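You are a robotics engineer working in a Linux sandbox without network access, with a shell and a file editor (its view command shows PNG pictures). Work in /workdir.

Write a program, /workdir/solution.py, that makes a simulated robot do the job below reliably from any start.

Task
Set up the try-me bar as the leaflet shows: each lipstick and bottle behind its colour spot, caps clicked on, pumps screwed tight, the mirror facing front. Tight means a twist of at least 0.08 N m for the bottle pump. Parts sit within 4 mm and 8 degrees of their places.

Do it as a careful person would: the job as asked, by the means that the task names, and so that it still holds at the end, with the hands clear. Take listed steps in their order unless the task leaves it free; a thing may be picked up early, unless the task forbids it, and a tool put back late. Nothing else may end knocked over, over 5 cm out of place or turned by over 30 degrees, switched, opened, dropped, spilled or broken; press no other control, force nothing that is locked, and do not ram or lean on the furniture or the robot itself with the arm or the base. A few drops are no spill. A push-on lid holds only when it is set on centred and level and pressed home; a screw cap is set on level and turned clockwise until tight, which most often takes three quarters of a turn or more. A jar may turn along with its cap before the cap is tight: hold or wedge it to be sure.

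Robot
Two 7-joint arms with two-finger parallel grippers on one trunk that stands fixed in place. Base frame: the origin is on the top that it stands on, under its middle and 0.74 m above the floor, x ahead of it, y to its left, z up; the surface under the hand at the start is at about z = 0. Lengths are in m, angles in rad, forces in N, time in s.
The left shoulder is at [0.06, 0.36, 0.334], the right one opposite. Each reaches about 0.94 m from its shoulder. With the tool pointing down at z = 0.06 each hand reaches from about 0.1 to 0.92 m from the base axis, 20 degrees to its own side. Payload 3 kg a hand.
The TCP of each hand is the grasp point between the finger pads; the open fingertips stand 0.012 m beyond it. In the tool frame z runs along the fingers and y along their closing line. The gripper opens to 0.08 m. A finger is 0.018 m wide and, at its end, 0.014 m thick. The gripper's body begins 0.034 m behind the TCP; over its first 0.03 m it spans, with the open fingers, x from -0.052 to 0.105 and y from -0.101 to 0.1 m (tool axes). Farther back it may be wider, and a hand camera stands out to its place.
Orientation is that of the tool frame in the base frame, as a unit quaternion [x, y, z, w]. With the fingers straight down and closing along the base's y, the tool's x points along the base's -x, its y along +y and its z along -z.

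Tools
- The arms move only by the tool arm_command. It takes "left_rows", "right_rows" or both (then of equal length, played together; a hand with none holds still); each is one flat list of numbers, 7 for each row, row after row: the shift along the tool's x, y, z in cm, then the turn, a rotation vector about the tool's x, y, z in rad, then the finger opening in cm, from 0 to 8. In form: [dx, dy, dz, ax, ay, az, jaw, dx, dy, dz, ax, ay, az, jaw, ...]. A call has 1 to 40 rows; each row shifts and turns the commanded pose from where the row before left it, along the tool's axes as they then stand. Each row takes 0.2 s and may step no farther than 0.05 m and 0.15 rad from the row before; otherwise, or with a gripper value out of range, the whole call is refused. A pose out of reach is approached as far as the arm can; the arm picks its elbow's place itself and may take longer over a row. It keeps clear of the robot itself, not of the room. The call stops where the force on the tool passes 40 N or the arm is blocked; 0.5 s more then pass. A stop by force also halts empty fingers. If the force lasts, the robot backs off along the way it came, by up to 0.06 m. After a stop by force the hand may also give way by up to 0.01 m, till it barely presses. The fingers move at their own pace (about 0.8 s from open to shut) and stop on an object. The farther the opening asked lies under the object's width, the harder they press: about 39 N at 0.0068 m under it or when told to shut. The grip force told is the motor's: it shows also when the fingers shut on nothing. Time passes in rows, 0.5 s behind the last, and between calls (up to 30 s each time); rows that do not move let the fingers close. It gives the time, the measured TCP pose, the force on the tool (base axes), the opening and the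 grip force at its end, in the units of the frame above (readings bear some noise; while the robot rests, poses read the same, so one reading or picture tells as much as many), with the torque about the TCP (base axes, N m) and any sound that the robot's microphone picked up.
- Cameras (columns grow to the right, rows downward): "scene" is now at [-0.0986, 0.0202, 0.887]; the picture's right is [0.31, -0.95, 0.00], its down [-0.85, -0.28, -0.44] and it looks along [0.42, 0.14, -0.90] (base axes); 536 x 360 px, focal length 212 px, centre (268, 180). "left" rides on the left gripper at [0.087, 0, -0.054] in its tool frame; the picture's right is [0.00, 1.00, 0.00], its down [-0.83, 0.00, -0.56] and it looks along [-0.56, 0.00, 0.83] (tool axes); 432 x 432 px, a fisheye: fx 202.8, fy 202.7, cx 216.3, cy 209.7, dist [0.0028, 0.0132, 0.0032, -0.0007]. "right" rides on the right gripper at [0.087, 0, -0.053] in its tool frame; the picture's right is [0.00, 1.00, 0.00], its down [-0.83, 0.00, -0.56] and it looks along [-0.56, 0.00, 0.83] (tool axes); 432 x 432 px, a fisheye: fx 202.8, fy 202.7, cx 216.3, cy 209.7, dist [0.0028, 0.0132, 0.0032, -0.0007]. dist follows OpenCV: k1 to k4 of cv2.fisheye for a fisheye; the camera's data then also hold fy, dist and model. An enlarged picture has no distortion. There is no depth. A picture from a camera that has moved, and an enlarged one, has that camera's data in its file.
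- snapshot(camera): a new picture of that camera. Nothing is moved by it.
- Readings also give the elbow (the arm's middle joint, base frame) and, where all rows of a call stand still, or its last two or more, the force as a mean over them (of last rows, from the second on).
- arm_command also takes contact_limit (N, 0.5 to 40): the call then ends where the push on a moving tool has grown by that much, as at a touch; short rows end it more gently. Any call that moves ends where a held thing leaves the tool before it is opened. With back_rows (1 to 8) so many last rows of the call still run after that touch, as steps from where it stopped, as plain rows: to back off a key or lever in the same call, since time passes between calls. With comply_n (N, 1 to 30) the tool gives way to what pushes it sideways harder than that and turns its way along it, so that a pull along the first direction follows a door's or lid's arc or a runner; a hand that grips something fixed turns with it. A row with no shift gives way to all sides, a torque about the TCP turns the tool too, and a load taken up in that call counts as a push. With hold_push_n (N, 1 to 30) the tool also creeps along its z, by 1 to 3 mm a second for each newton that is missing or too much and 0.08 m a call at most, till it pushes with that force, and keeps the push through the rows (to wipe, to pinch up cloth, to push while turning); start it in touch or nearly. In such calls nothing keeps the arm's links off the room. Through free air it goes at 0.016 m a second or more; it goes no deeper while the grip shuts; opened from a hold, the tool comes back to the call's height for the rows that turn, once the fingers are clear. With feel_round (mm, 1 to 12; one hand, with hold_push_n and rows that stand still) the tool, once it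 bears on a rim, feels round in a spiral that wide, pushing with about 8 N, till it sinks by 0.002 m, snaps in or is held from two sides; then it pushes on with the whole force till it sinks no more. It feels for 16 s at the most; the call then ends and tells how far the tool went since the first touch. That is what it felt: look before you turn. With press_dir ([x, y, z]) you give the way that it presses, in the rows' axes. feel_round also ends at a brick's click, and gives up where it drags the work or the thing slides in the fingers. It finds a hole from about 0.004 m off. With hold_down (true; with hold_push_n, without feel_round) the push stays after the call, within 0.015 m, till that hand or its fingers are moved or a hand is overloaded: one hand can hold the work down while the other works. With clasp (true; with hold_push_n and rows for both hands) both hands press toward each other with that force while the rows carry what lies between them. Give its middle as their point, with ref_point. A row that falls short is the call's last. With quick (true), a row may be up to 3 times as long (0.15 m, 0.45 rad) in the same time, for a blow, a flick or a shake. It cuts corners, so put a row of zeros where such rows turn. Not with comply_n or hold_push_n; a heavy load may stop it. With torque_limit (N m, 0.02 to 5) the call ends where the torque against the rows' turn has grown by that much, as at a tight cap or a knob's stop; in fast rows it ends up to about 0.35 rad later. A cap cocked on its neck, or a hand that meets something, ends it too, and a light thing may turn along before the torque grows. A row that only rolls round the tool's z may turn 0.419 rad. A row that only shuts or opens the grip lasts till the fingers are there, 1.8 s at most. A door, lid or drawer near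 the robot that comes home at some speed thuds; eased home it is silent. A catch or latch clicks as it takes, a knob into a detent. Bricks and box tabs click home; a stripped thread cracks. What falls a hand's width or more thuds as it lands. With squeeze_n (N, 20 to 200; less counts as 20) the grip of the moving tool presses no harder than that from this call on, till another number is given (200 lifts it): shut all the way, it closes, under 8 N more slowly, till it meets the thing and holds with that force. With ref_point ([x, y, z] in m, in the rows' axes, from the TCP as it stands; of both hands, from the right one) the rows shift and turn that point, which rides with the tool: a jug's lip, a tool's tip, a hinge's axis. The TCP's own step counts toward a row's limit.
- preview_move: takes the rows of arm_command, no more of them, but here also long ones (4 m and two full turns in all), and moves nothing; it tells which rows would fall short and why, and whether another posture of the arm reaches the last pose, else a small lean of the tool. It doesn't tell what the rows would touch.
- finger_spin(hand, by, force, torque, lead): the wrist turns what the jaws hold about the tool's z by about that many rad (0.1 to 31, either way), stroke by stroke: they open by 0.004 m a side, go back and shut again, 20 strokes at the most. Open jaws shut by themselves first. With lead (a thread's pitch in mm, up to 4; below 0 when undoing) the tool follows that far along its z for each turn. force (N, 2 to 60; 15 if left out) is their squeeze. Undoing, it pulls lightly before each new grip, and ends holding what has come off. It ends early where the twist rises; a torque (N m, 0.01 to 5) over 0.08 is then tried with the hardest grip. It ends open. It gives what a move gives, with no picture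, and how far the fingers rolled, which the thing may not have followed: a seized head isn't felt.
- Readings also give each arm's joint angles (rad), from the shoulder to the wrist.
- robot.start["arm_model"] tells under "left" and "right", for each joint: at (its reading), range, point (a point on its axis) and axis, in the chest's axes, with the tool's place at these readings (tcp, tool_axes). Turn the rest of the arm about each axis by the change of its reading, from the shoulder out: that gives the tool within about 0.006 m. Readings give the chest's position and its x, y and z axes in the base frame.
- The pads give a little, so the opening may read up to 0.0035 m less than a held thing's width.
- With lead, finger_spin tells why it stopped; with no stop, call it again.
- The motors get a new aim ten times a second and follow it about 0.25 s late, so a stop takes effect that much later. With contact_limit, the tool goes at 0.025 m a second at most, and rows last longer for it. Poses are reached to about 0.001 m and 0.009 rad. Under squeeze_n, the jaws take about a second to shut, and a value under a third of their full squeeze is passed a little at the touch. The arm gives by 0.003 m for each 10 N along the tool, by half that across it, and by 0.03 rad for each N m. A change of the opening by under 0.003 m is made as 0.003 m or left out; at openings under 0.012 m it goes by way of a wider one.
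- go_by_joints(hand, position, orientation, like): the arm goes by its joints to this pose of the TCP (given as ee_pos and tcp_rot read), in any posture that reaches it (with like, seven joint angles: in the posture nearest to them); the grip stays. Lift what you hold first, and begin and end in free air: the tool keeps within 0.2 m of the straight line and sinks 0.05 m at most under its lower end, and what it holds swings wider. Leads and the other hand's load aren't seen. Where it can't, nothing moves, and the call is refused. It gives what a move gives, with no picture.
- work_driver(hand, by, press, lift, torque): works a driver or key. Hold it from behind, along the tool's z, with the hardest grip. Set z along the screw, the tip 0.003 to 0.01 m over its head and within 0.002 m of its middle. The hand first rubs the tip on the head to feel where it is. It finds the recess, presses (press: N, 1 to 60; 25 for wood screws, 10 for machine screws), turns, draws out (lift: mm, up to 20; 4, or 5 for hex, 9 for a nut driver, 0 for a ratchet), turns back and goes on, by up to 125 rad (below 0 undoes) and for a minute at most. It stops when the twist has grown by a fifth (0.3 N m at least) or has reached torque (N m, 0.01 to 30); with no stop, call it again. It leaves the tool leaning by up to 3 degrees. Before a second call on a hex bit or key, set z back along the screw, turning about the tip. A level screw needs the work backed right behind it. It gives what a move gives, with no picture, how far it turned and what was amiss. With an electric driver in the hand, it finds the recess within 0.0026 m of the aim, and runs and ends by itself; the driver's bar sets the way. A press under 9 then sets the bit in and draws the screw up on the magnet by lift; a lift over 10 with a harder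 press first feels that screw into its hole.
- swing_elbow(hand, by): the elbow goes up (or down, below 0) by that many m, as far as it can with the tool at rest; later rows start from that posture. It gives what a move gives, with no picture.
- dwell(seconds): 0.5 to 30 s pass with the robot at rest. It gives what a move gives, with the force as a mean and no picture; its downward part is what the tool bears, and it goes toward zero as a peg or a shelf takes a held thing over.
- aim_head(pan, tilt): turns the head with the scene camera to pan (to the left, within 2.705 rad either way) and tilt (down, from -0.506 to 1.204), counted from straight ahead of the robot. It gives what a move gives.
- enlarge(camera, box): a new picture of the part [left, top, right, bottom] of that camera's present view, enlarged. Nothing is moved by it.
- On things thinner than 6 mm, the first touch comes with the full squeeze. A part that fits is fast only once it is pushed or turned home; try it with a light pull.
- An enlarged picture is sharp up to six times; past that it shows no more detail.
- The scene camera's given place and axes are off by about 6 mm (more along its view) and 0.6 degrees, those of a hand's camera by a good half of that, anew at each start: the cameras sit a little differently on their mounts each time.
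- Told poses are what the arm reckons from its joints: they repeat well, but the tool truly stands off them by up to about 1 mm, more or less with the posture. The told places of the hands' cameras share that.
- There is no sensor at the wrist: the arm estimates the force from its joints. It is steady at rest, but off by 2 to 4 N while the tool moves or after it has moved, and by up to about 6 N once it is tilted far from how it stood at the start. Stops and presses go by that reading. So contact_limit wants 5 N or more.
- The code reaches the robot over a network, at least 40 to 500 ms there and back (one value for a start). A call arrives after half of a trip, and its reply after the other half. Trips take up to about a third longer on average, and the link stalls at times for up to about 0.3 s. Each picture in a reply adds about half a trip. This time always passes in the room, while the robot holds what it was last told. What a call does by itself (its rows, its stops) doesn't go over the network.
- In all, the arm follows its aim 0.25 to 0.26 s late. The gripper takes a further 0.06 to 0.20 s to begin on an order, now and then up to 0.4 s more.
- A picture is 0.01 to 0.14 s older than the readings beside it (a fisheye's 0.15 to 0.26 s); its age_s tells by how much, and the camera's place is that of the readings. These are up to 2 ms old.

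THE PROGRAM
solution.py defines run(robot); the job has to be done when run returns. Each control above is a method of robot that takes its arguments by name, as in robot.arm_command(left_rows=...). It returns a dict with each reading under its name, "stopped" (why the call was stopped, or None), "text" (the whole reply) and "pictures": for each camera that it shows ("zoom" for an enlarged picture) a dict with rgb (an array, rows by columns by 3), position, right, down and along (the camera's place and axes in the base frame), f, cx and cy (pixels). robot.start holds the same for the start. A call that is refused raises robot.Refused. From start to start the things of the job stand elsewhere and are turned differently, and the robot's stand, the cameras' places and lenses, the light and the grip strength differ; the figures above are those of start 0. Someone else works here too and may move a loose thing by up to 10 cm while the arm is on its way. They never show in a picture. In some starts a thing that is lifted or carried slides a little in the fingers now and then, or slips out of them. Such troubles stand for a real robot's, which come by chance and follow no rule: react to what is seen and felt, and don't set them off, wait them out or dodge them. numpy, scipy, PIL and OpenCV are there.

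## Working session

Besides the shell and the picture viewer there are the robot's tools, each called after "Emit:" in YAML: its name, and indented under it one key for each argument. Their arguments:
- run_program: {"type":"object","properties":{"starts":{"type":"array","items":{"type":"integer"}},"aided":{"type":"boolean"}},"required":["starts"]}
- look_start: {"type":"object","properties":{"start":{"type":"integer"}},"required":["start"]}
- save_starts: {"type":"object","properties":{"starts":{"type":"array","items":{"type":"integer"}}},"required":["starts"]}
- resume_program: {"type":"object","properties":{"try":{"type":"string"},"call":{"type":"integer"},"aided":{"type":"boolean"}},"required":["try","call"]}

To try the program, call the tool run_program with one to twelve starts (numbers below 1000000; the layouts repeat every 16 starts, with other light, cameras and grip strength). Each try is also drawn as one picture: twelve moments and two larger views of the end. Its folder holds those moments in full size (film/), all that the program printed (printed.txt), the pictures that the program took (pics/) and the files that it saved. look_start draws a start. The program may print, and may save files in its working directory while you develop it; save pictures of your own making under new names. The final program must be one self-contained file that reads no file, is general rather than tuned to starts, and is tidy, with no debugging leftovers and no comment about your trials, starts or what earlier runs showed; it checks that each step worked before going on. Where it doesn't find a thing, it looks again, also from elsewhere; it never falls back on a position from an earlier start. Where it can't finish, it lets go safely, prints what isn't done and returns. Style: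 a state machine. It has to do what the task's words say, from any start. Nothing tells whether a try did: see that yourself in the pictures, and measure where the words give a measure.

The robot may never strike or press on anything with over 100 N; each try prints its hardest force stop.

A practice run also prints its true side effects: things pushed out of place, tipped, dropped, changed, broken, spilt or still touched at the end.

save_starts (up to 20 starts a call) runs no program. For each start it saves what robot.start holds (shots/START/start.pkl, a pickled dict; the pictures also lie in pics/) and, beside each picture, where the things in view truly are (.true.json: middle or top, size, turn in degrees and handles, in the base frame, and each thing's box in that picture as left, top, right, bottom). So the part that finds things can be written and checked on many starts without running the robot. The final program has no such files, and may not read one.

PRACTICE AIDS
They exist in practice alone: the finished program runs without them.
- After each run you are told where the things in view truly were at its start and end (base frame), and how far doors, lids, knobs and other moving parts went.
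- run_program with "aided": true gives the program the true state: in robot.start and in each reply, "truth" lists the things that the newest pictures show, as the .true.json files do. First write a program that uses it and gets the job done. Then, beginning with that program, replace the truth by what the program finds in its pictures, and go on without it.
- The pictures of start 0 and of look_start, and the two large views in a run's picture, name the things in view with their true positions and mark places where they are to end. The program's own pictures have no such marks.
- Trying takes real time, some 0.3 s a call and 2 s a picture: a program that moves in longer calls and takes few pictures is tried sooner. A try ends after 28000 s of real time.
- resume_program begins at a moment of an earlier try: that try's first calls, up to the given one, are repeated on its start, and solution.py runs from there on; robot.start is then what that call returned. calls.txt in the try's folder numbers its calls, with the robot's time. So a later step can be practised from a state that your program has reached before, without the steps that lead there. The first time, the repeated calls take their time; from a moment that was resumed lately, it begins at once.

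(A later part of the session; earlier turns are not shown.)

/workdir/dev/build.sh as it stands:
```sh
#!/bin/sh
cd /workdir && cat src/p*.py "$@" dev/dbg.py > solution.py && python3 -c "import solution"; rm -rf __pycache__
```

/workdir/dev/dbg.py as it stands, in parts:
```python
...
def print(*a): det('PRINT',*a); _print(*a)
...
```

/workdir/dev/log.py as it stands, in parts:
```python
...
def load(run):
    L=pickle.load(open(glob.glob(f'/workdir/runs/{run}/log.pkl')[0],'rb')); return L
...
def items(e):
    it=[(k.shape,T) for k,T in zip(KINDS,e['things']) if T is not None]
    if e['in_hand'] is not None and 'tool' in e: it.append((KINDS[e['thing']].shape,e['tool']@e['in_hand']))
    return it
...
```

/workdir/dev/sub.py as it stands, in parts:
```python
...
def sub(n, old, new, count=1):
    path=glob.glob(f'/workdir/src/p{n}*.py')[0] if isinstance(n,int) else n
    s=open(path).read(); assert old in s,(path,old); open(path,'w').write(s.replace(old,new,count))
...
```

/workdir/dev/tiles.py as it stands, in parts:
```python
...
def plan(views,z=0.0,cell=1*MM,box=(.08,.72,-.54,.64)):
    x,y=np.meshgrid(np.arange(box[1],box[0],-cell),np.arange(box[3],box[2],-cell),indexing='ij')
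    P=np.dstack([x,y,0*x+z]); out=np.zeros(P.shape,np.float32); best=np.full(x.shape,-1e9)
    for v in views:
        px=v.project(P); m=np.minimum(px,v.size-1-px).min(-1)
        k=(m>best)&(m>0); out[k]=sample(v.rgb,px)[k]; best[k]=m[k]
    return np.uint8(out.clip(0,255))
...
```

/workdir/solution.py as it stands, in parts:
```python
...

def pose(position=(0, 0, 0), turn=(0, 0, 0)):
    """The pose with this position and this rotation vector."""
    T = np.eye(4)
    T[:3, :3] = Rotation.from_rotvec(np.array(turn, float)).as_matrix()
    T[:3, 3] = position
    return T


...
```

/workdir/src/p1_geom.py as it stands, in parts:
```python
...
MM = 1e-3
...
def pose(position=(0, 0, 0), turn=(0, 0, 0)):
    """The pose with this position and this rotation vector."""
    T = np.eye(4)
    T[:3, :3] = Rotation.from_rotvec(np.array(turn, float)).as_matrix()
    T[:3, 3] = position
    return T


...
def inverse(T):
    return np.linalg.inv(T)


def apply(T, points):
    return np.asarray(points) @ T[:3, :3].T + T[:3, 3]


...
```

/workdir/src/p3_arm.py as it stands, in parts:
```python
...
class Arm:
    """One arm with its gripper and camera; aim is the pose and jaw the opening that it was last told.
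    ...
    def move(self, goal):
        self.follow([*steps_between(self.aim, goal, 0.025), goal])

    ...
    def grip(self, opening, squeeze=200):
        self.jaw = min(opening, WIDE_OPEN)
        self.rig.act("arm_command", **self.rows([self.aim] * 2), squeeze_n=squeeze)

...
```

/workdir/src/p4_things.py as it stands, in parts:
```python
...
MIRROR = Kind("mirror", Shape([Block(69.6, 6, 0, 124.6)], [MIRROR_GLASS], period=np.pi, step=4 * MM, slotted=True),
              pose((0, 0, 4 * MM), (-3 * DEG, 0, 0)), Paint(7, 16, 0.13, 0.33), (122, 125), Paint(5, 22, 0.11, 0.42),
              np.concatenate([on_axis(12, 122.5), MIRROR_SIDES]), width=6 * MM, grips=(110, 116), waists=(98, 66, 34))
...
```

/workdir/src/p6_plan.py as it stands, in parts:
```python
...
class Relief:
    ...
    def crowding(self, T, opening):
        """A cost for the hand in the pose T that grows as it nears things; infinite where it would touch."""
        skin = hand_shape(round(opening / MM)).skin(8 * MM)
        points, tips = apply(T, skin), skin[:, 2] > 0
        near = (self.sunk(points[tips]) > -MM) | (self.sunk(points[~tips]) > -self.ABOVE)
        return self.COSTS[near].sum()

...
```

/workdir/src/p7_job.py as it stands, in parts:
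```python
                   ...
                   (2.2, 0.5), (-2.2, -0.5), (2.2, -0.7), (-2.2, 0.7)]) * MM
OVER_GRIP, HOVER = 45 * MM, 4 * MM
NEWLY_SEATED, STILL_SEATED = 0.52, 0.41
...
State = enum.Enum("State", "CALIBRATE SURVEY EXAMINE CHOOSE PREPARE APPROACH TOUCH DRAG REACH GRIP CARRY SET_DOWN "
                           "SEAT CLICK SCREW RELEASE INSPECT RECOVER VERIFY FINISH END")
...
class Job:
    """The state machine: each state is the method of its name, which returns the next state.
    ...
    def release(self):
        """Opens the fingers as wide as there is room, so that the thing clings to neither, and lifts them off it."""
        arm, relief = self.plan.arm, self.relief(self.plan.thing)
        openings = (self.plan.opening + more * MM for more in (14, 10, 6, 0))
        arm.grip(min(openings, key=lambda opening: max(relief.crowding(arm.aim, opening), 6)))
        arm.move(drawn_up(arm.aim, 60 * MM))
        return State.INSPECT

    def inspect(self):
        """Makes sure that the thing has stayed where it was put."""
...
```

View /workdir/runs/041_start229/film.png

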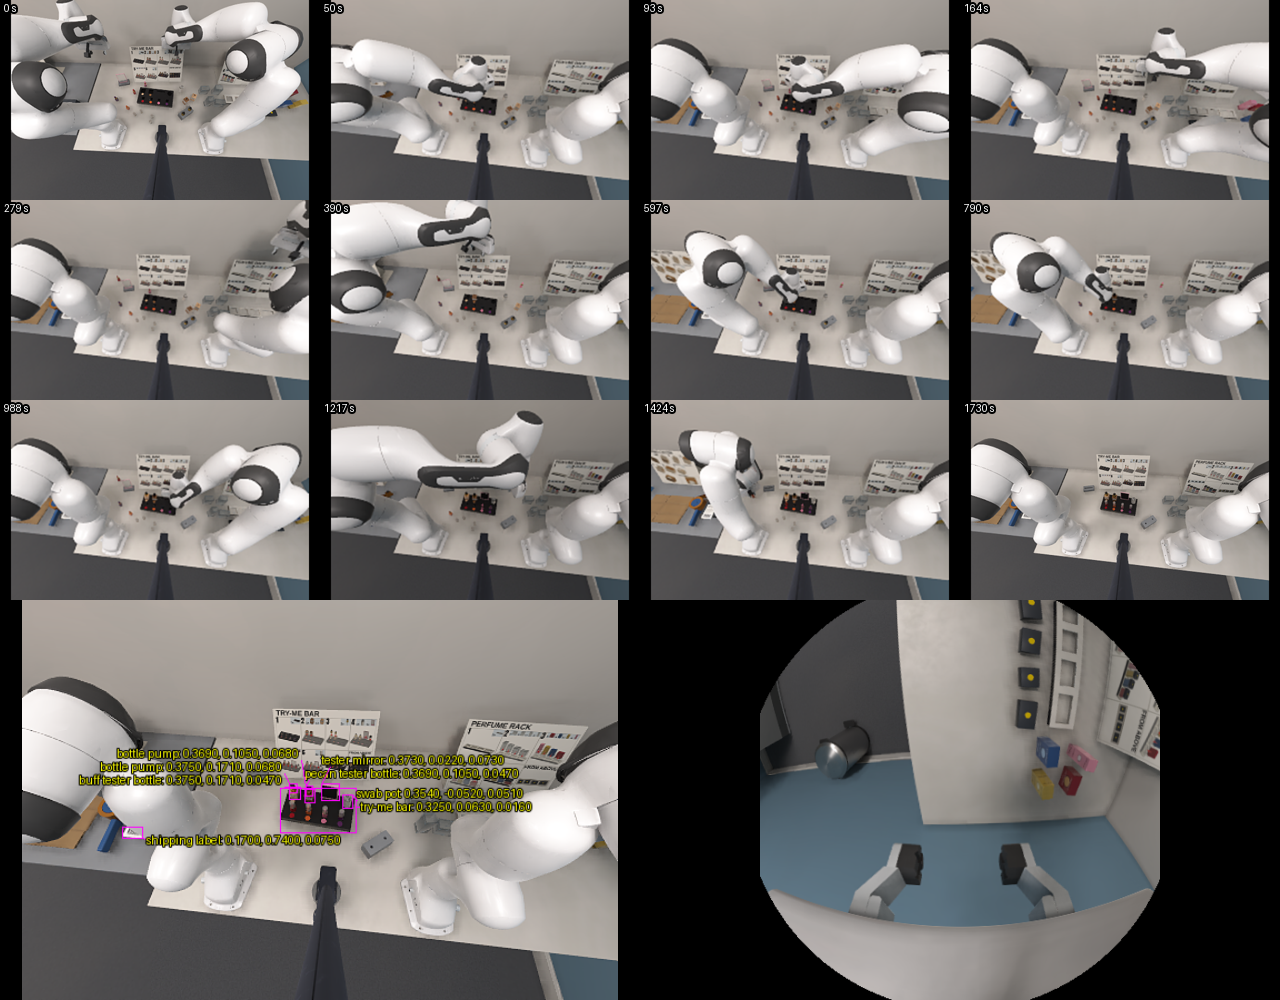

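```bash
cd /workdir; cat > dev/ends041.py <<'E'
import numpy as np
D={220:"369 55 -85|334 151 95|339 85 94|344 19 5|350 -46 -175|400 170 -175|405 104 -85|427 23 -85|418 -54 0",
221:"305 61 -90|278 159 180|277 93 -1|277 28 -90|276 -38 0|345 172 -89|345 106 -90|356 24 -90|344 -52 0",
222:"367 17 -92|342 117 -2|341 50 88|338 -15 -2|336 -81 -92|411 128 89|409 62 90|418 -20 -92|404 -96 0",
223:"327 17 -92|303 117 88|300 51 178|299 -15 -1|296 -80 178|370 128 90|369 62 -1|381 -20 -92|364 -96 0",
224:"369 36 -95|350 137 -95|344 72 85|339 6 176|333 -60 85|418 145 -93|413 79 -94|418 -4 -94|400 -79 0",
225:"366 98 -84|327 193 96|334 128 96|342 62 6|349 -4 -84|394 213 -82|401 148 -83|422 67 -84|418 -9 0",
226:"367 31 -92|343 131 178|340 66 -93|338 -1 -92|335 -66 -92|411 142 -92|409 76 89|418 -7 -92|402 -83 0",
227:"350 51 -87|317 149 -177|320 83 93|324 17 2|326 -50 3|385 164 -86|387 98 94|406 17 -87|395 -60 0",
228:"350 -10 -111|361 92 -111|336 31 -21|312 -31 -111|288 -92 -111|428 79 -111|404 18 -110|382 -62 -111|346 -129 0",
229:"325 63 -95|305 165 -95|300 98 -5|294 32 -95|287 -33 85|375 171 -94|369 105 -4|373 22 -95|354 -52 0"}
P=np.array([(-99,-28),(-33,-28),(33,-28),(99,-28),(-112,40),(-46,40),(36,52),(112,40)])
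for s,d in D.items():
    a=np.array([list(map(float,x.split())) for x in d.split('|')]); b=a[0]; t=np.radians(b[2]); R=np.array([[np.cos(t),-np.sin(t)],[np.sin(t),np.cos(t)]])
    e=np.hypot(*((a[1:,:2]-b[:2])@R-P).T); y=(a[1:7,2]-b[2]+45)%90-45
    print(s,'worst mm',e.max().round(1),'worst deg',abs(y).max(),'mirror',a[7,2]-b[2])
E
python3 dev/ends041.py; ls runs/041_start220/pics | wc -l; ls runs/041_start220/pics | sed -n 1,12p; for s in 220 221 222 224 225 229; do echo $s; awk '{print $4}' runs/041_start$s/calls.txt | sort | uniq -c | tr '\n' ' '; echo; done; awk 'NR>1{d=$2-p; if(d>14) print $1,$2,d,$4} {p=$2}' runs/041_start229/calls.txt | tr '\n' ';'
```

```text
220 worst mm 3.1 worst deg 1.0 mirror 0.0
221 worst mm 1.4 worst deg 1.0 mirror 0.0
222 worst mm 1.3 worst deg 2.0 mirror 0.0
223 worst mm 3.4 worst deg 2.0 mirror 0.0
224 worst mm 1.1 worst deg 2.0 mirror 1.0
225 worst mm 1.0 worst deg 2.0 mirror 0.0
226 worst mm 1.3 worst deg 1.0 mirror 0.0
227 worst mm 2.3 worst deg 1.0 mirror 0.0
228 worst mm 3.7 worst deg 1.0 mirror 0.0
229 worst mm 1.5 worst deg 1.0 mirror 0.0
314
000_left.json
000_left.png
000_right.json
000_right.png
000_scene.json
000_scene.png
002_scene.json
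002_scene.png
003_left.json
003_left.png
004_right.json
004_right.png
220
      1 aim_head     395 arm_command     151 enlarge      26 finger_spin      63 go_by_joints      19 preview_move       3 snapshot 
221
      1 aim_head     436 arm_command     153 enlarge      26 finger_spin      68 go_by_joints      22 preview_move       3 snapshot 
222
      1 aim_head     402 arm_command     149 enlarge      26 finger_spin      50 go_by_joints      17 preview_move       3 snapshot 
224
      1 aim_head     438 arm_command     155 enlarge      26 finger_spin      53 go_by_joints      22 preview_move       3 snapshot 
225
      1 aim_head     416 arm_command     153 enlarge      26 finger_spin      57 go_by_joints      24 preview_move       3 snapshot 
229
      1 aim_head     434 arm_command     143 enlarge      26 finger_spin      73 go_by_joints      24 preview_move       3 snapshot 
82 222.9 23.7 go_by_joints;
```

```bash
cd /workdir; head -c 1500 dev/ends032.txt; cat dev/mir.py | head -40; cat >> dev/ends041.py <<'E'
    print('   ',np.round((a[1:,:2]-b[:2])@R-P,1)[6:].tolist())
E
python3 dev/ends041.py
```

```text
200 .391 .019 -87 | .357 .117 3 | .361 .05 -87 | .365 -.015 -86 | .369 -.082 93 | .424 .133 -86 | .428 .067 -176 | .442 -.013 -87 | .437 -.09 82
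201 .348 -.021 -112 | .358 .081 69 | .334 .02 68 | .31 -.041 158 | .286 -.102 -111 | .427 .068 -110 | .403 .007 -110 | .383 -.074 -112 | .344 -.14 21
202 .357 .045 -85 | .32 .141 5 | .327 .075 -175 | .332 .01 -85 | .338 -.055 -175 | .387 .16 -83 | .393 .095 96 | .412 .013 -86 | .407 -.063 68
203 .333 .006 -94 | .312 .106 86 | .307 .041 176 | .303 -.025 86 | .298 -.09 -4 | .381 .115 177 | .376 .049 87 | .382 -.033 -94 | .364 -.109 -121
204 .369 .055 -85 | .334 .152 -85 | .339 .085 95 | .344 .02 4 | .349 -.045 -175 | .4 .17 -174 | .406 .104 -84 | .424 .023 -86 | .418 -.054 36
205 .305 .061 -90 | .278 .16 180 | .276 .093 0 | .277 .028 -90 | .276 -.038 0 | .345 .172 -89 | .345 .106 -89 | .353 .025 -90 | .344 -.052 111
206 .367 .017 -92 | .343 .117 -2 | .34 .051 88 | .339 -.014 88 | .336 -.08 -92 | .411 .128 89 | .409 .062 88 | .421 -.021 -92 | .404 -.096 -175
207 .327 .017 -92 | .303 .117 88 | .3 .052 -92 | .298 -.015 -2 | .296 -.08 178 | .37 .128 0 | .369 .062 -1 | .379 -.021 -91 | .364 -.096 77
208 .369 .036 -95 | .35 .138 -94 | .344 .072 85 | .339 .006 175 | .333 -.06 85 | .418 .144 -94 | .413 .079 -94 | .418 -.004 -94 | .4 -.079 31
209 .366 .098 -84 | .328 .193 -84 | .335 .127 96 | .342 .062 6 | .349 -.004 -84 | .394 .214 -83 | .401 .148 -82 | .422 .067 -84 | .418 -.01 -12

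# ---- harness: mirror only
_ls=leaflet_steps
def leaflet_steps(v,b): return [s for s in _ls(v,b) if s[0].kind is MIRROR]
_g=Arm.grip
def _g2(self,o,*a):
    _g(self,o,*a)
    if JOB[0].in_hand is not None and o>0:
        d={t['name']:t for t in self.rig.robot.snapshot(camera=self.side)['truth']}
        m=d.get('tester mirror')
        print('open',round(self.opening/MM,1),m and (np.round(apply(inverse(JOB[0].table.bar.pose),m['centre'])/MM-(36,52,0),1),m['tilt']))
Arm.grip=_g2
220 worst mm 3.1 worst deg 1.0 mirror 0.0
    [[0.9, 3.0], [0.9, -0.7]]
221 worst mm 1.4 worst deg 1.0 mirror 0.0
    [[1.0, -1.0], [1.0, -1.0]]
222 worst mm 1.3 worst deg 2.0 mirror 0.0
    [[-0.8, 0.3], [-0.4, 0.9]]
223 worst mm 3.4 worst deg 2.0 mirror 0.0
    [[-0.9, 3.3], [-0.4, 0.9]]
224 worst mm 1.1 worst deg 2.0 mirror 1.0
    [[-0.4, 0.3], [-0.1, 0.9]]
225 worst mm 1.0 worst deg 2.0 mirror 0.0
    [[0.7, 0.5], [-0.2, 0.5]]
226 worst mm 1.3 worst deg 1.0 mirror 0.0
    [[0.2, 0.3], [0.7, -1.0]]
227 worst mm 2.3 worst deg 1.0 mirror 0.0
    [[0.9, 2.1], [1.2, -0.9]]
228 worst mm 3.7 worst deg 1.0 mirror 0.0
    [[1.1, -3.5], [0.5, -1.1]]
229 worst mm 1.5 worst deg 1.0 mirror 0.0
    [[0.7, -0.6], [0.0, -1.1]]
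```

```bash
cd /workdir/dev; cp -r ../src old/src_041; cat sub.py | head -20; cat > ed34.py <<'E'
from sub import *
sub(7,'''        """Opens the fingers as wide as there is room, so that the thing clings to neither, and lifts them off it."""
        arm, relief = self.plan.arm, self.relief(self.plan.thing)
        openings = (self.plan.opening + more * MM for more in (14, 10, 6, 0))
        arm.grip(min(openings, key=lambda opening: max(relief.crowding(arm.aim, opening), 6)))
''','''        """Opens the fingers as wide as there is room, so that the thing clings to neither, and lifts them off it.
        Before that, they close loosely round the mirror, which stands it upright in its slot."""
        arm, relief = self.plan.arm, self.relief(self.plan.thing)
        openings = (self.plan.opening + more * MM for more in (14, 10, 6, 0))
        wide = min(openings, key=lambda opening: max(relief.crowding(arm.aim, opening), 6))
        for opening in [wide, self.plan.width + LOOSE_HOLD, wide] if self.plan.place.kind is MIRROR else [wide]:
            arm.grip(opening)
''')
sub(7,"OVER_GRIP, HOVER = 45 * MM, 4 * MM","OVER_GRIP, HOVER, LOOSE_HOLD = 45 * MM, 4 * MM, 4 * MM")
E
python3 ed34.py
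cat > mir2.py <<'E'

# ---- harness: mirror only, with forced leans
TRUTH=()
_ls=leaflet_steps
def leaflet_steps(v,b): return [s for s in _ls(v,b) if s[0].kind is MIRROR]
def _m(arm):
    d={t['name']:t for t in arm.rig.robot.snapshot(camera=arm.side)['truth']}
    m=d.get('tester mirror')
    return f"{arm.opening/MM:.0f}:"+(f"{np.round(apply(inverse(JOB[0].table.bar.pose),m['centre'])/MM-(36,52,0),1)[:2].tolist()}/{m['tilt']:.0f} " if m else 'unseen ')
_g=Arm.grip; _cnt=[0]
def _g2(self,o,*a):
    _g(self,o,*a); j=JOB[0]
    if j.in_hand is not None and o>0:
        _cnt[0]+=1
        print('open',_m(self))
        if _cnt[0]==3 and j.plan.width<.01:
            T=self.aim
            for side in (1,-1,1,-1):
                self.move(T@pose((0,side*(o/2-.003+.0062),0))); self.move(T); s=_m(self)
                _g(self,j.plan.width+LOOSE_HOLD); _g(self,o); print('pushed',s,'->',_m(self))
            for _ in range(5):
                _g(self,0); _g(self,o); s=_m(self)
                _g(self,j.plan.width+LOOSE_HOLD); _g(self,o); print('regrip',s,'->',_m(self))
Arm.grip=_g2
E
./build.sh dev/mir2.py
```

```text
import glob
def sub(n, old, new, count=1):
    path=glob.glob(f'/workdir/src/p{n}*.py')[0] if isinstance(n,int) else n
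    s=open(path).read(); assert old in s,(path,old); open(path,'w').write(s.replace(old,new,count))
def between(n,start,end,new):
    path=glob.glob(f'/workdir/src/p{n}*.py')[0] if isinstance(n,int) else n
    s=open(path).read(); i=s.index(start); j=s.index(end,i+1) if end else len(s); open(path,'w').write(s[:i]+new+s[j:])
```

Emit:
run_program:
  starts: [228,205,223,220]
  aided: true

```text
start 228: the program ran to its end; ended at 281 s after 181 calls; force stops 0; side effects: none; picture: runs/042_start228/film.png
truly, at the start (base frame, m): try-me bar middle [0.35, -0.011, 0.016], turned -111.0 degrees; ruby tester lipstick middle [0.332, 0.274, 0.035], turned 94.0 degrees; coral tester lipstick middle [0.148, 0.077, 0.035], turned -130.0 degrees; petal tester lipstick middle [0.268, 0.183, 0.035], turned -60.0 degrees; plum tester lipstick middle [0.155, 0.145, 0.035], turned -63.0 degrees; buff tester bottle middle [0.321, -0.367, 0.037], turned -93.0 degrees; pecan tester bottle middle [0.439, -0.21, 0.037], turned -72.0 degrees; tester mirror middle [0.43, 0.274, 0.067], turned -81.0 degrees; swab pot middle [0.455, -0.301, 0.039], turned 84.0 degrees; lipstick cap middle [0.201, 0.14, 0.021], turned 97.0 degrees; bottle pump middle [0.285, -0.214, 0.052], turned -98.0 degrees; bottle pump middle [0.276, -0.278, 0.052], turned -98.0 degrees; mirror rest middle [0.427, 0.273, 0.011], turned -81.0 degrees; try-me bar leaflet middle [0.593, 0.025, 0.133], turned -91.0 degrees; broad security case middle [0.395, -0.44, 0.038], turned -86.0 degrees; pump holder middle [0.28, -0.246, 0.028], turned -98.0 degrees
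truly, at the end (base frame, m): try-me bar middle [0.35, -0.011, 0.016], turned -111.0 degrees; ruby tester lipstick middle [0.332, 0.274, 0.035], turned 94.0 degrees; coral tester lipstick middle [0.148, 0.077, 0.035], turned -130.0 degrees; petal tester lipstick middle [0.268, 0.183, 0.035], turned -60.0 degrees; plum tester lipstick middle [0.155, 0.145, 0.035], turned -63.0 degrees; buff tester bottle middle [0.321, -0.367, 0.037], turned -93.0 degrees; pecan tester bottle middle [0.439, -0.21, 0.037], turned -72.0 degrees; tester mirror middle [0.383, -0.062, 0.073], turned -111.0 degrees; swab pot middle [0.455, -0.301, 0.039], turned 84.0 degrees; lipstick cap middle [0.201, 0.14, 0.021], turned 97.0 degrees; lipstick cap middle [0.189, 0.018, 0.021], turned -136.0 degrees; lipstick cap middle [0.148, -0.045, 0.021], turned 97.0 degrees; lipstick cap middle [0.171, -0.098, 0.021], turned 178.0 degrees; bottle pump middle [0.285, -0.214, 0.052], turned -98.0 degrees; bottle pump middle [0.276, -0.278, 0.052], turned -98.0 degrees
open 30:[0.8, -1.8]/2 
open 9:[1.3, -0.5]/0 
open 30:[0.6, 1.3]/2 
pushed 30:[0.8, 3.6]/4  -> 30:[1.3, -0.5]/0 
pushed 30:[0.2, -3.1]/4  -> 30:[0.6, 1.3]/1 
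pushed 30:[0.8, 3.6]/4  -> 30:[1.3, -0.5]/0 
pushed 30:[0.2, -3.1]/4  -> 30:[1.0, 0.4]/0 
regrip 30:[1.1, -2.7]/3  -> 30:[1.0, 0.4]/0 
regrip 30:[1.0, 0.4]/0  -> 30:[1.0, 0.4]/0 
regrip 30:[0.8, -1.8]/2  -> 30:[0.6, 1.3]/1 
regrip 30:[1.1, -2.7]/3  -> 30:[1.0, 0.4]/0 
regrip 30:[1.1, -2.7]/2  -> 30:[1.1, -2.7]/3 
The try-me bar is set up.

start 205: the program ran to its end; ended at 239 s after 125 calls; force stops 0; side effects: none; picture: runs/042_start205/film.png
truly, at the start (base frame, m): try-me bar middle [0.305, 0.061, 0.016], turned -90.0 degrees; ruby tester lipstick middle [0.345, 0.367, 0.035], turned -94.0 degrees; coral tester lipstick middle [0.302, 0.312, 0.035], turned -129.0 degrees; petal tester lipstick middle [0.423, 0.26, 0.035], turned -86.0 degrees; plum tester lipstick middle [0.229, 0.271, 0.035], turned 61.0 degrees; buff tester bottle middle [0.36, -0.22, 0.037], turned -87.0 degrees; pecan tester bottle middle [0.427, -0.043, 0.037], turned -59.0 degrees; tester mirror middle [0.285, 0.478, 0.067], turned -80.0 degrees; swab pot middle [0.431, -0.157, 0.039], turned 110.0 degrees; lipstick cap middle [0.137, 0.096, 0.021], turned 89.0 degrees; lipstick cap middle [0.195, 0.194, 0.021], turned 75.0 degrees; lipstick cap middle [0.181, 0.085, 0.021], turned 75.0 degrees; lipstick cap middle [0.159, -0.009, 0.021], turned 70.0 degrees; bottle pump middle [0.259, -0.134, 0.052], turned -73.0 degrees; bottle pump middle [0.278, -0.196, 0.052], turned -73.0 degrees; try-me bar leaflet middle [0.588, 0.108, 0.133], turned -92.0 degrees
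truly, at the end (base frame, m): try-me bar middle [0.305, 0.061, 0.016], turned -90.0 degrees; ruby tester lipstick middle [0.345, 0.367, 0.035], turned -94.0 degrees; coral tester lipstick middle [0.302, 0.312, 0.035], turned -129.0 degrees; petal tester lipstick middle [0.423, 0.26, 0.035], turned -86.0 degrees; plum tester lipstick middle [0.229, 0.271, 0.035], turned 61.0 degrees; buff tester bottle middle [0.36, -0.22, 0.037], turned -87.0 degrees; pecan tester bottle middle [0.427, -0.043, 0.037], turned -59.0 degrees; tester mirror middle [0.356, 0.024, 0.073], turned -90.0 degrees; swab pot middle [0.431, -0.157, 0.039], turned 110.0 degrees; lipstick cap middle [0.137, 0.096, 0.021], turned 89.0 degrees; lipstick cap middle [0.195, 0.194, 0.021], turned 75.0 degrees; lipstick cap middle [0.181, 0.085, 0.021], turned 75.0 degrees; lipstick cap middle [0.159, -0.009, 0.021], turned 70.0 degrees; bottle pump middle [0.259, -0.134, 0.052], turned -73.0 degrees; bottle pump middle [0.278, -0.196, 0.052], turned -73.0 degrees; shipping label middle [0.17, 0.74, 0.075], turned -90.0 degrees
open 80:[-0.7, -0.2]/0 
open 74:[-0.7, -0.2]/0 
open 80:[-0.7, -0.2]/0 
The try-me bar is set up.

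start 223: the program ran to its end; ended at 259 s after 132 calls; force stops 0; side effects: none; picture: runs/042_start223/film.png
truly, at the start (base frame, m): try-me bar middle [0.327, 0.017, 0.016], turned -92.0 degrees; ruby tester lipstick middle [0.358, 0.317, 0.035], turned -74.0 degrees; coral tester lipstick middle [0.201, 0.173, 0.035], turned -133.0 degrees; petal tester lipstick middle [0.325, 0.191, 0.035], turned -91.0 degrees; plum tester lipstick middle [0.223, 0.234, 0.035], turned -78.0 degrees; buff tester bottle middle [0.512, -0.255, 0.037], turned 33.0 degrees; pecan tester bottle middle [0.37, -0.201, 0.037], turned -50.0 degrees; tester mirror middle [0.281, 0.355, 0.067], turned -97.0 degrees; swab pot middle [0.41, -0.27, 0.039], turned 108.0 degrees; lipstick cap middle [0.116, 0.03, 0.021], turned 82.0 degrees; lipstick cap middle [0.173, 0.064, 0.021], turned 69.0 degrees; lipstick cap middle [0.176, 0.021, 0.021], turned -35.0 degrees; lipstick cap middle [0.11, -0.034, 0.021], turned -122.0 degrees; bottle pump middle [0.294, -0.194, 0.052], turned -95.0 degrees; bottle pump middle [0.289, -0.258, 0.052], turned -95.0 degrees; try-me bar leaflet middle [0.526, 0.07, 0.133], turned -87.0 degrees
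truly, at the end (base frame, m): try-me bar middle [0.327, 0.017, 0.016], turned -92.0 degrees; ruby tester lipstick middle [0.358, 0.317, 0.035], turned -74.0 degrees; coral tester lipstick middle [0.201, 0.173, 0.035], turned -133.0 degrees; petal tester lipstick middle [0.325, 0.191, 0.035], turned -91.0 degrees; plum tester lipstick middle [0.223, 0.234, 0.035], turned -78.0 degrees; buff tester bottle middle [0.512, -0.255, 0.037], turned 33.0 degrees; pecan tester bottle middle [0.37, -0.201, 0.037], turned -50.0 degrees; tester mirror middle [0.38, -0.02, 0.073], turned -92.0 degrees; swab pot middle [0.41, -0.27, 0.039], turned 108.0 degrees; lipstick cap middle [0.116, 0.03, 0.021], turned 82.0 degrees; lipstick cap middle [0.173, 0.064, 0.021], turned 69.0 degrees; lipstick cap middle [0.176, 0.021, 0.021], turned -35.0 degrees; lipstick cap middle [0.11, -0.034, 0.021], turned -122.0 degrees; bottle pump middle [0.294, -0.194, 0.052], turned -95.0 degrees; bottle pump middle [0.289, -0.258, 0.052], turned -95.0 degrees
open 80:[-0.3, 1.3]/2 
open 74:[-0.3, 1.3]/2 
open 80:[-0.3, 1.3]/2 
The try-me bar is set up.

start 220: the program ran to its end; ended at 331 s after 177 calls; force stops 0; side effects: none; picture: runs/042_start220/film.png
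truly, at the start (base frame, m): try-me bar middle [0.369, 0.055, 0.016], turned -85.0 degrees; ruby tester lipstick middle [0.464, 0.237, 0.035], turned -68.0 degrees; coral tester lipstick middle [0.246, 0.227, 0.035], turned -136.0 degrees; petal tester lipstick middle [0.401, 0.272, 0.035], turned -105.0 degrees; plum tester lipstick middle [0.299, 0.264, 0.035], turned -5.0 degrees; buff tester bottle middle [0.344, -0.186, 0.037], turned -101.0 degrees; pecan tester bottle middle [0.419, -0.188, 0.037], turned -89.0 degrees; tester mirror middle [0.477, 0.428, 0.067], turned -93.0 degrees; swab pot middle [0.574, -0.225, 0.039], turned 62.0 degrees; lipstick cap middle [0.228, 0.143, 0.021], turned 116.0 degrees; bottle pump middle [0.227, -0.137, 0.052], turned -109.0 degrees; bottle pump middle [0.206, -0.198, 0.052], turned -109.0 degrees; mirror rest middle [0.474, 0.428, 0.011], turned -93.0 degrees; try-me bar leaflet middle [0.614, 0.063, 0.133], turned -84.0 degrees
truly, at the end (base frame, m): try-me bar middle [0.369, 0.055, 0.016], turned -85.0 degrees; ruby tester lipstick middle [0.464, 0.237, 0.035], turned -68.0 degrees; coral tester lipstick middle [0.246, 0.227, 0.035], turned -136.0 degrees; petal tester lipstick middle [0.401, 0.272, 0.035], turned -105.0 degrees; plum tester lipstick middle [0.299, 0.264, 0.035], turned -5.0 degrees; buff tester bottle middle [0.344, -0.186, 0.037], turned -101.0 degrees; pecan tester bottle middle [0.419, -0.188, 0.037], turned -89.0 degrees; tester mirror middle [0.424, 0.023, 0.073], turned -85.0 degrees; swab pot middle [0.574, -0.225, 0.039], turned 62.0 degrees; lipstick cap middle [0.228, 0.143, 0.021], turned 116.0 degrees; lipstick cap middle [0.204, 0.064, 0.021], turned 105.0 degrees; lipstick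 cap middle [0.214, 0.018, 0.021], turned 93.0 degrees; lipstick cap middle [0.221, -0.071, 0.021], turned 103.0 degrees; bottle pump middle [0.227, -0.137, 0.052], turned -109.0 degrees; bottle pump middle [0.206, -0.198, 0.052], turned -109.0 degrees
open 30:[-1.0, 0.6]/0 
open 10:[-1.0, 0.6]/0 
open 30:[-1.0, 0.6]/0 
pushed 30:[-0.8, 3.6]/4  -> 30:[-0.8, 3.6]/4 
pushed 30:[-1.3, -2.4]/3  -> 30:[-1.2, -1.4]/3 
pushed 30:[-0.8, 3.6]/4  -> 30:[-1.0, 0.6]/0 
pushed 30:[-1.3, -2.4]/3  -> 30:[-1.3, -2.4]/4 
regrip 30:[-1.0, 0.6]/0  -> 30:[-1.0, 0.6]/0 
regrip 30:[-0.9, 1.6]/1  -> 30:[-0.9, 1.6]/1 
regrip 30:[-1.0, 0.6]/0  -> 30:[-1.0, 0.6]/0 
regrip 30:[-0.9, 2.6]/2  -> 30:[-1.2, -1.4]/2 
regrip 30:[-1.0, 0.6]/0  -> 30:[-1.0, 0.6]/0 
The try-me bar is set up.
```

```bash
cd /workdir; cp dev/old/src_041/* src/; cat src/p*.py > solution.py; cmp solution.py runs/041_start220/solution.py && echo same; python3 - <<'E'
import json,glob,numpy as np,cv2
rows=[]
for s in (220,221,222,224,225):
    ims=[]
    for f in sorted(glob.glob(f'runs/041_start{s}/pics/*zoom*.json')):
        d=json.load(open(f))
        p=np.array(d['position'])
        if p[2]<.8: continue
        R=np.array([d['right'],d['down'],d['along']]); im=cv2.imread(f[:-4]+'png')
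        q=R@(np.array([.19,.05,0])-p); u=q[:2]/q[2]*d['f']+(d['cx'],d['cy'])
        if 0<u[0]<im.shape[1] and 0<u[1]<im.shape[0] and abs(u[0]/im.shape[1]-.5)<.15 and abs(u[1]/im.shape[0]-.55)<.2:
            im=cv2.resize(im,(560,330)); cv2.putText(im,f"{s} {f.split('/')[-1][:3]}",(5,20),0,.6,(0,0,255),2); ims.append(im)
    print(s,len(ims)); rows.append(np.hstack(ims[:2]))
cv2.imwrite('v/a.png',np.vstack(rows))
E
```

```text
same
220 2
221 2
222 2
224 2
225 2
```

View /workdir/v/a.png

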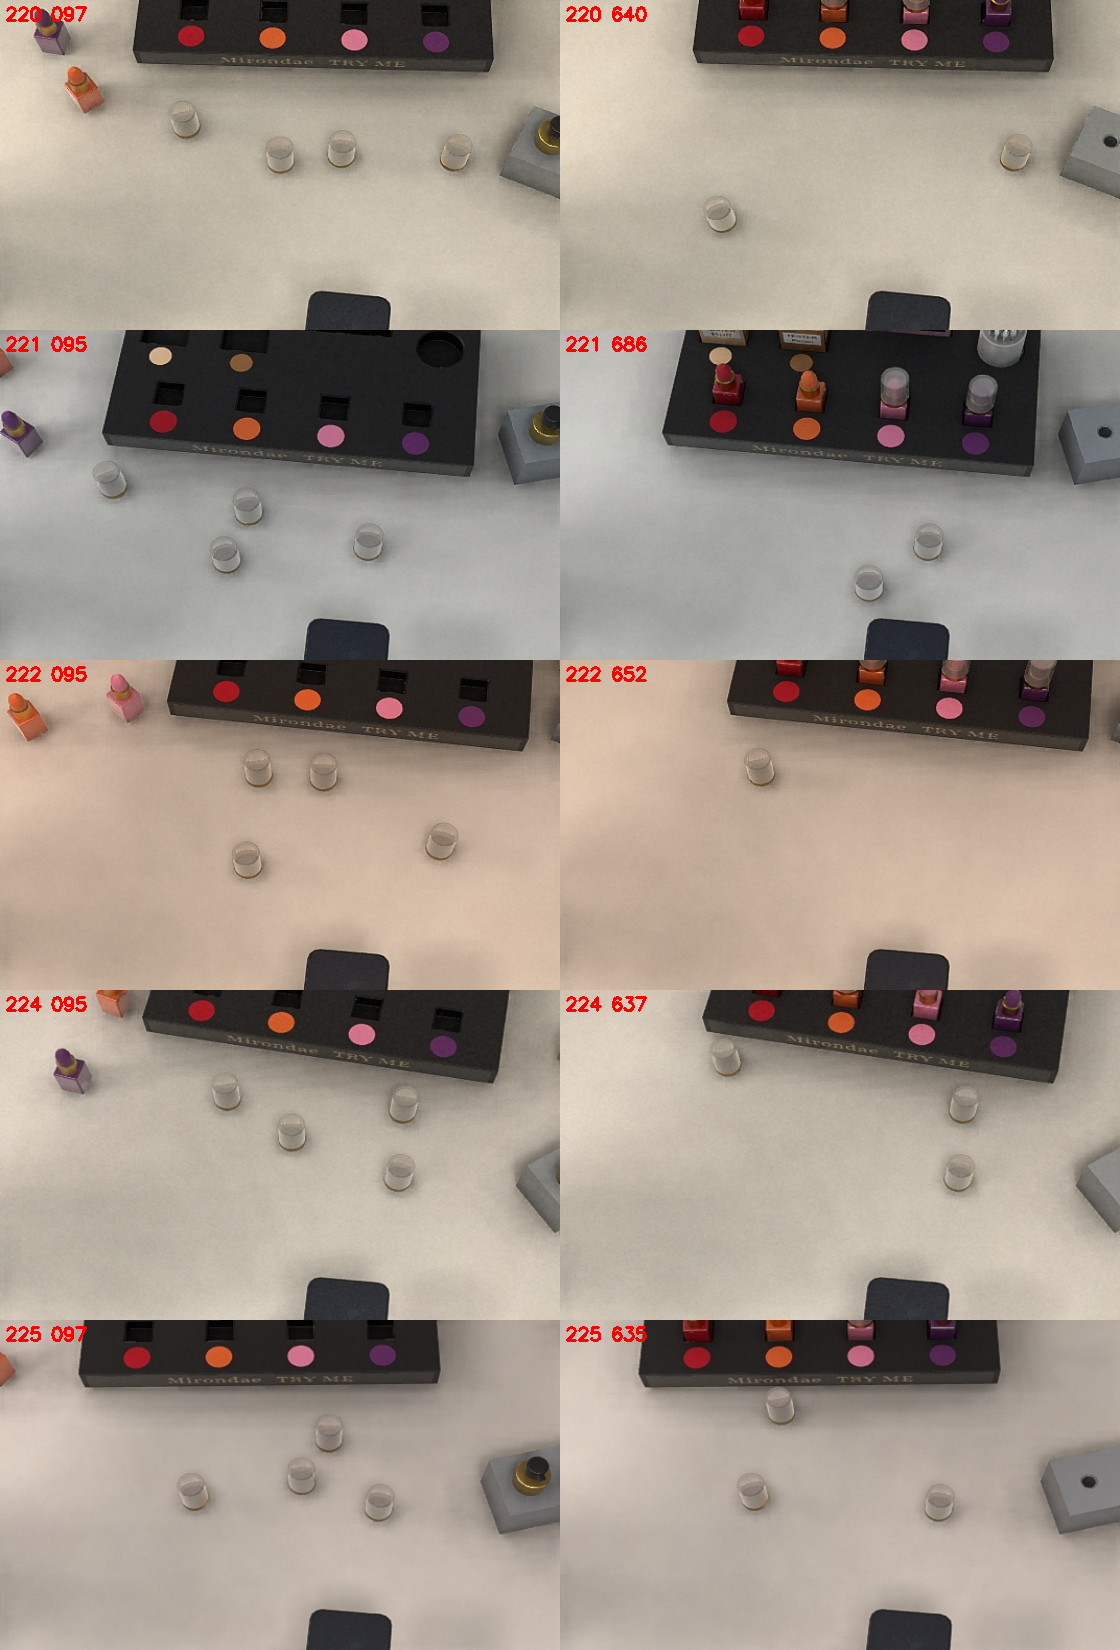

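```bash
cd /workdir/dev; cat > drop5.py <<'E'

CHANCE=dict.fromkeys(CHANCE,0); CHANCE['pump']=1
_c5=Job.choose
def choose(j):
    if all(p.setbacks>=9 or p.thing for p in j.steps[1]) or j.rig.readings['t']>2400: return State.FINISH
    return _c5(j)
Job.choose=choose
E
./build.sh dev/drop4.py dev/drop5.py
```

```text
(no output)
```

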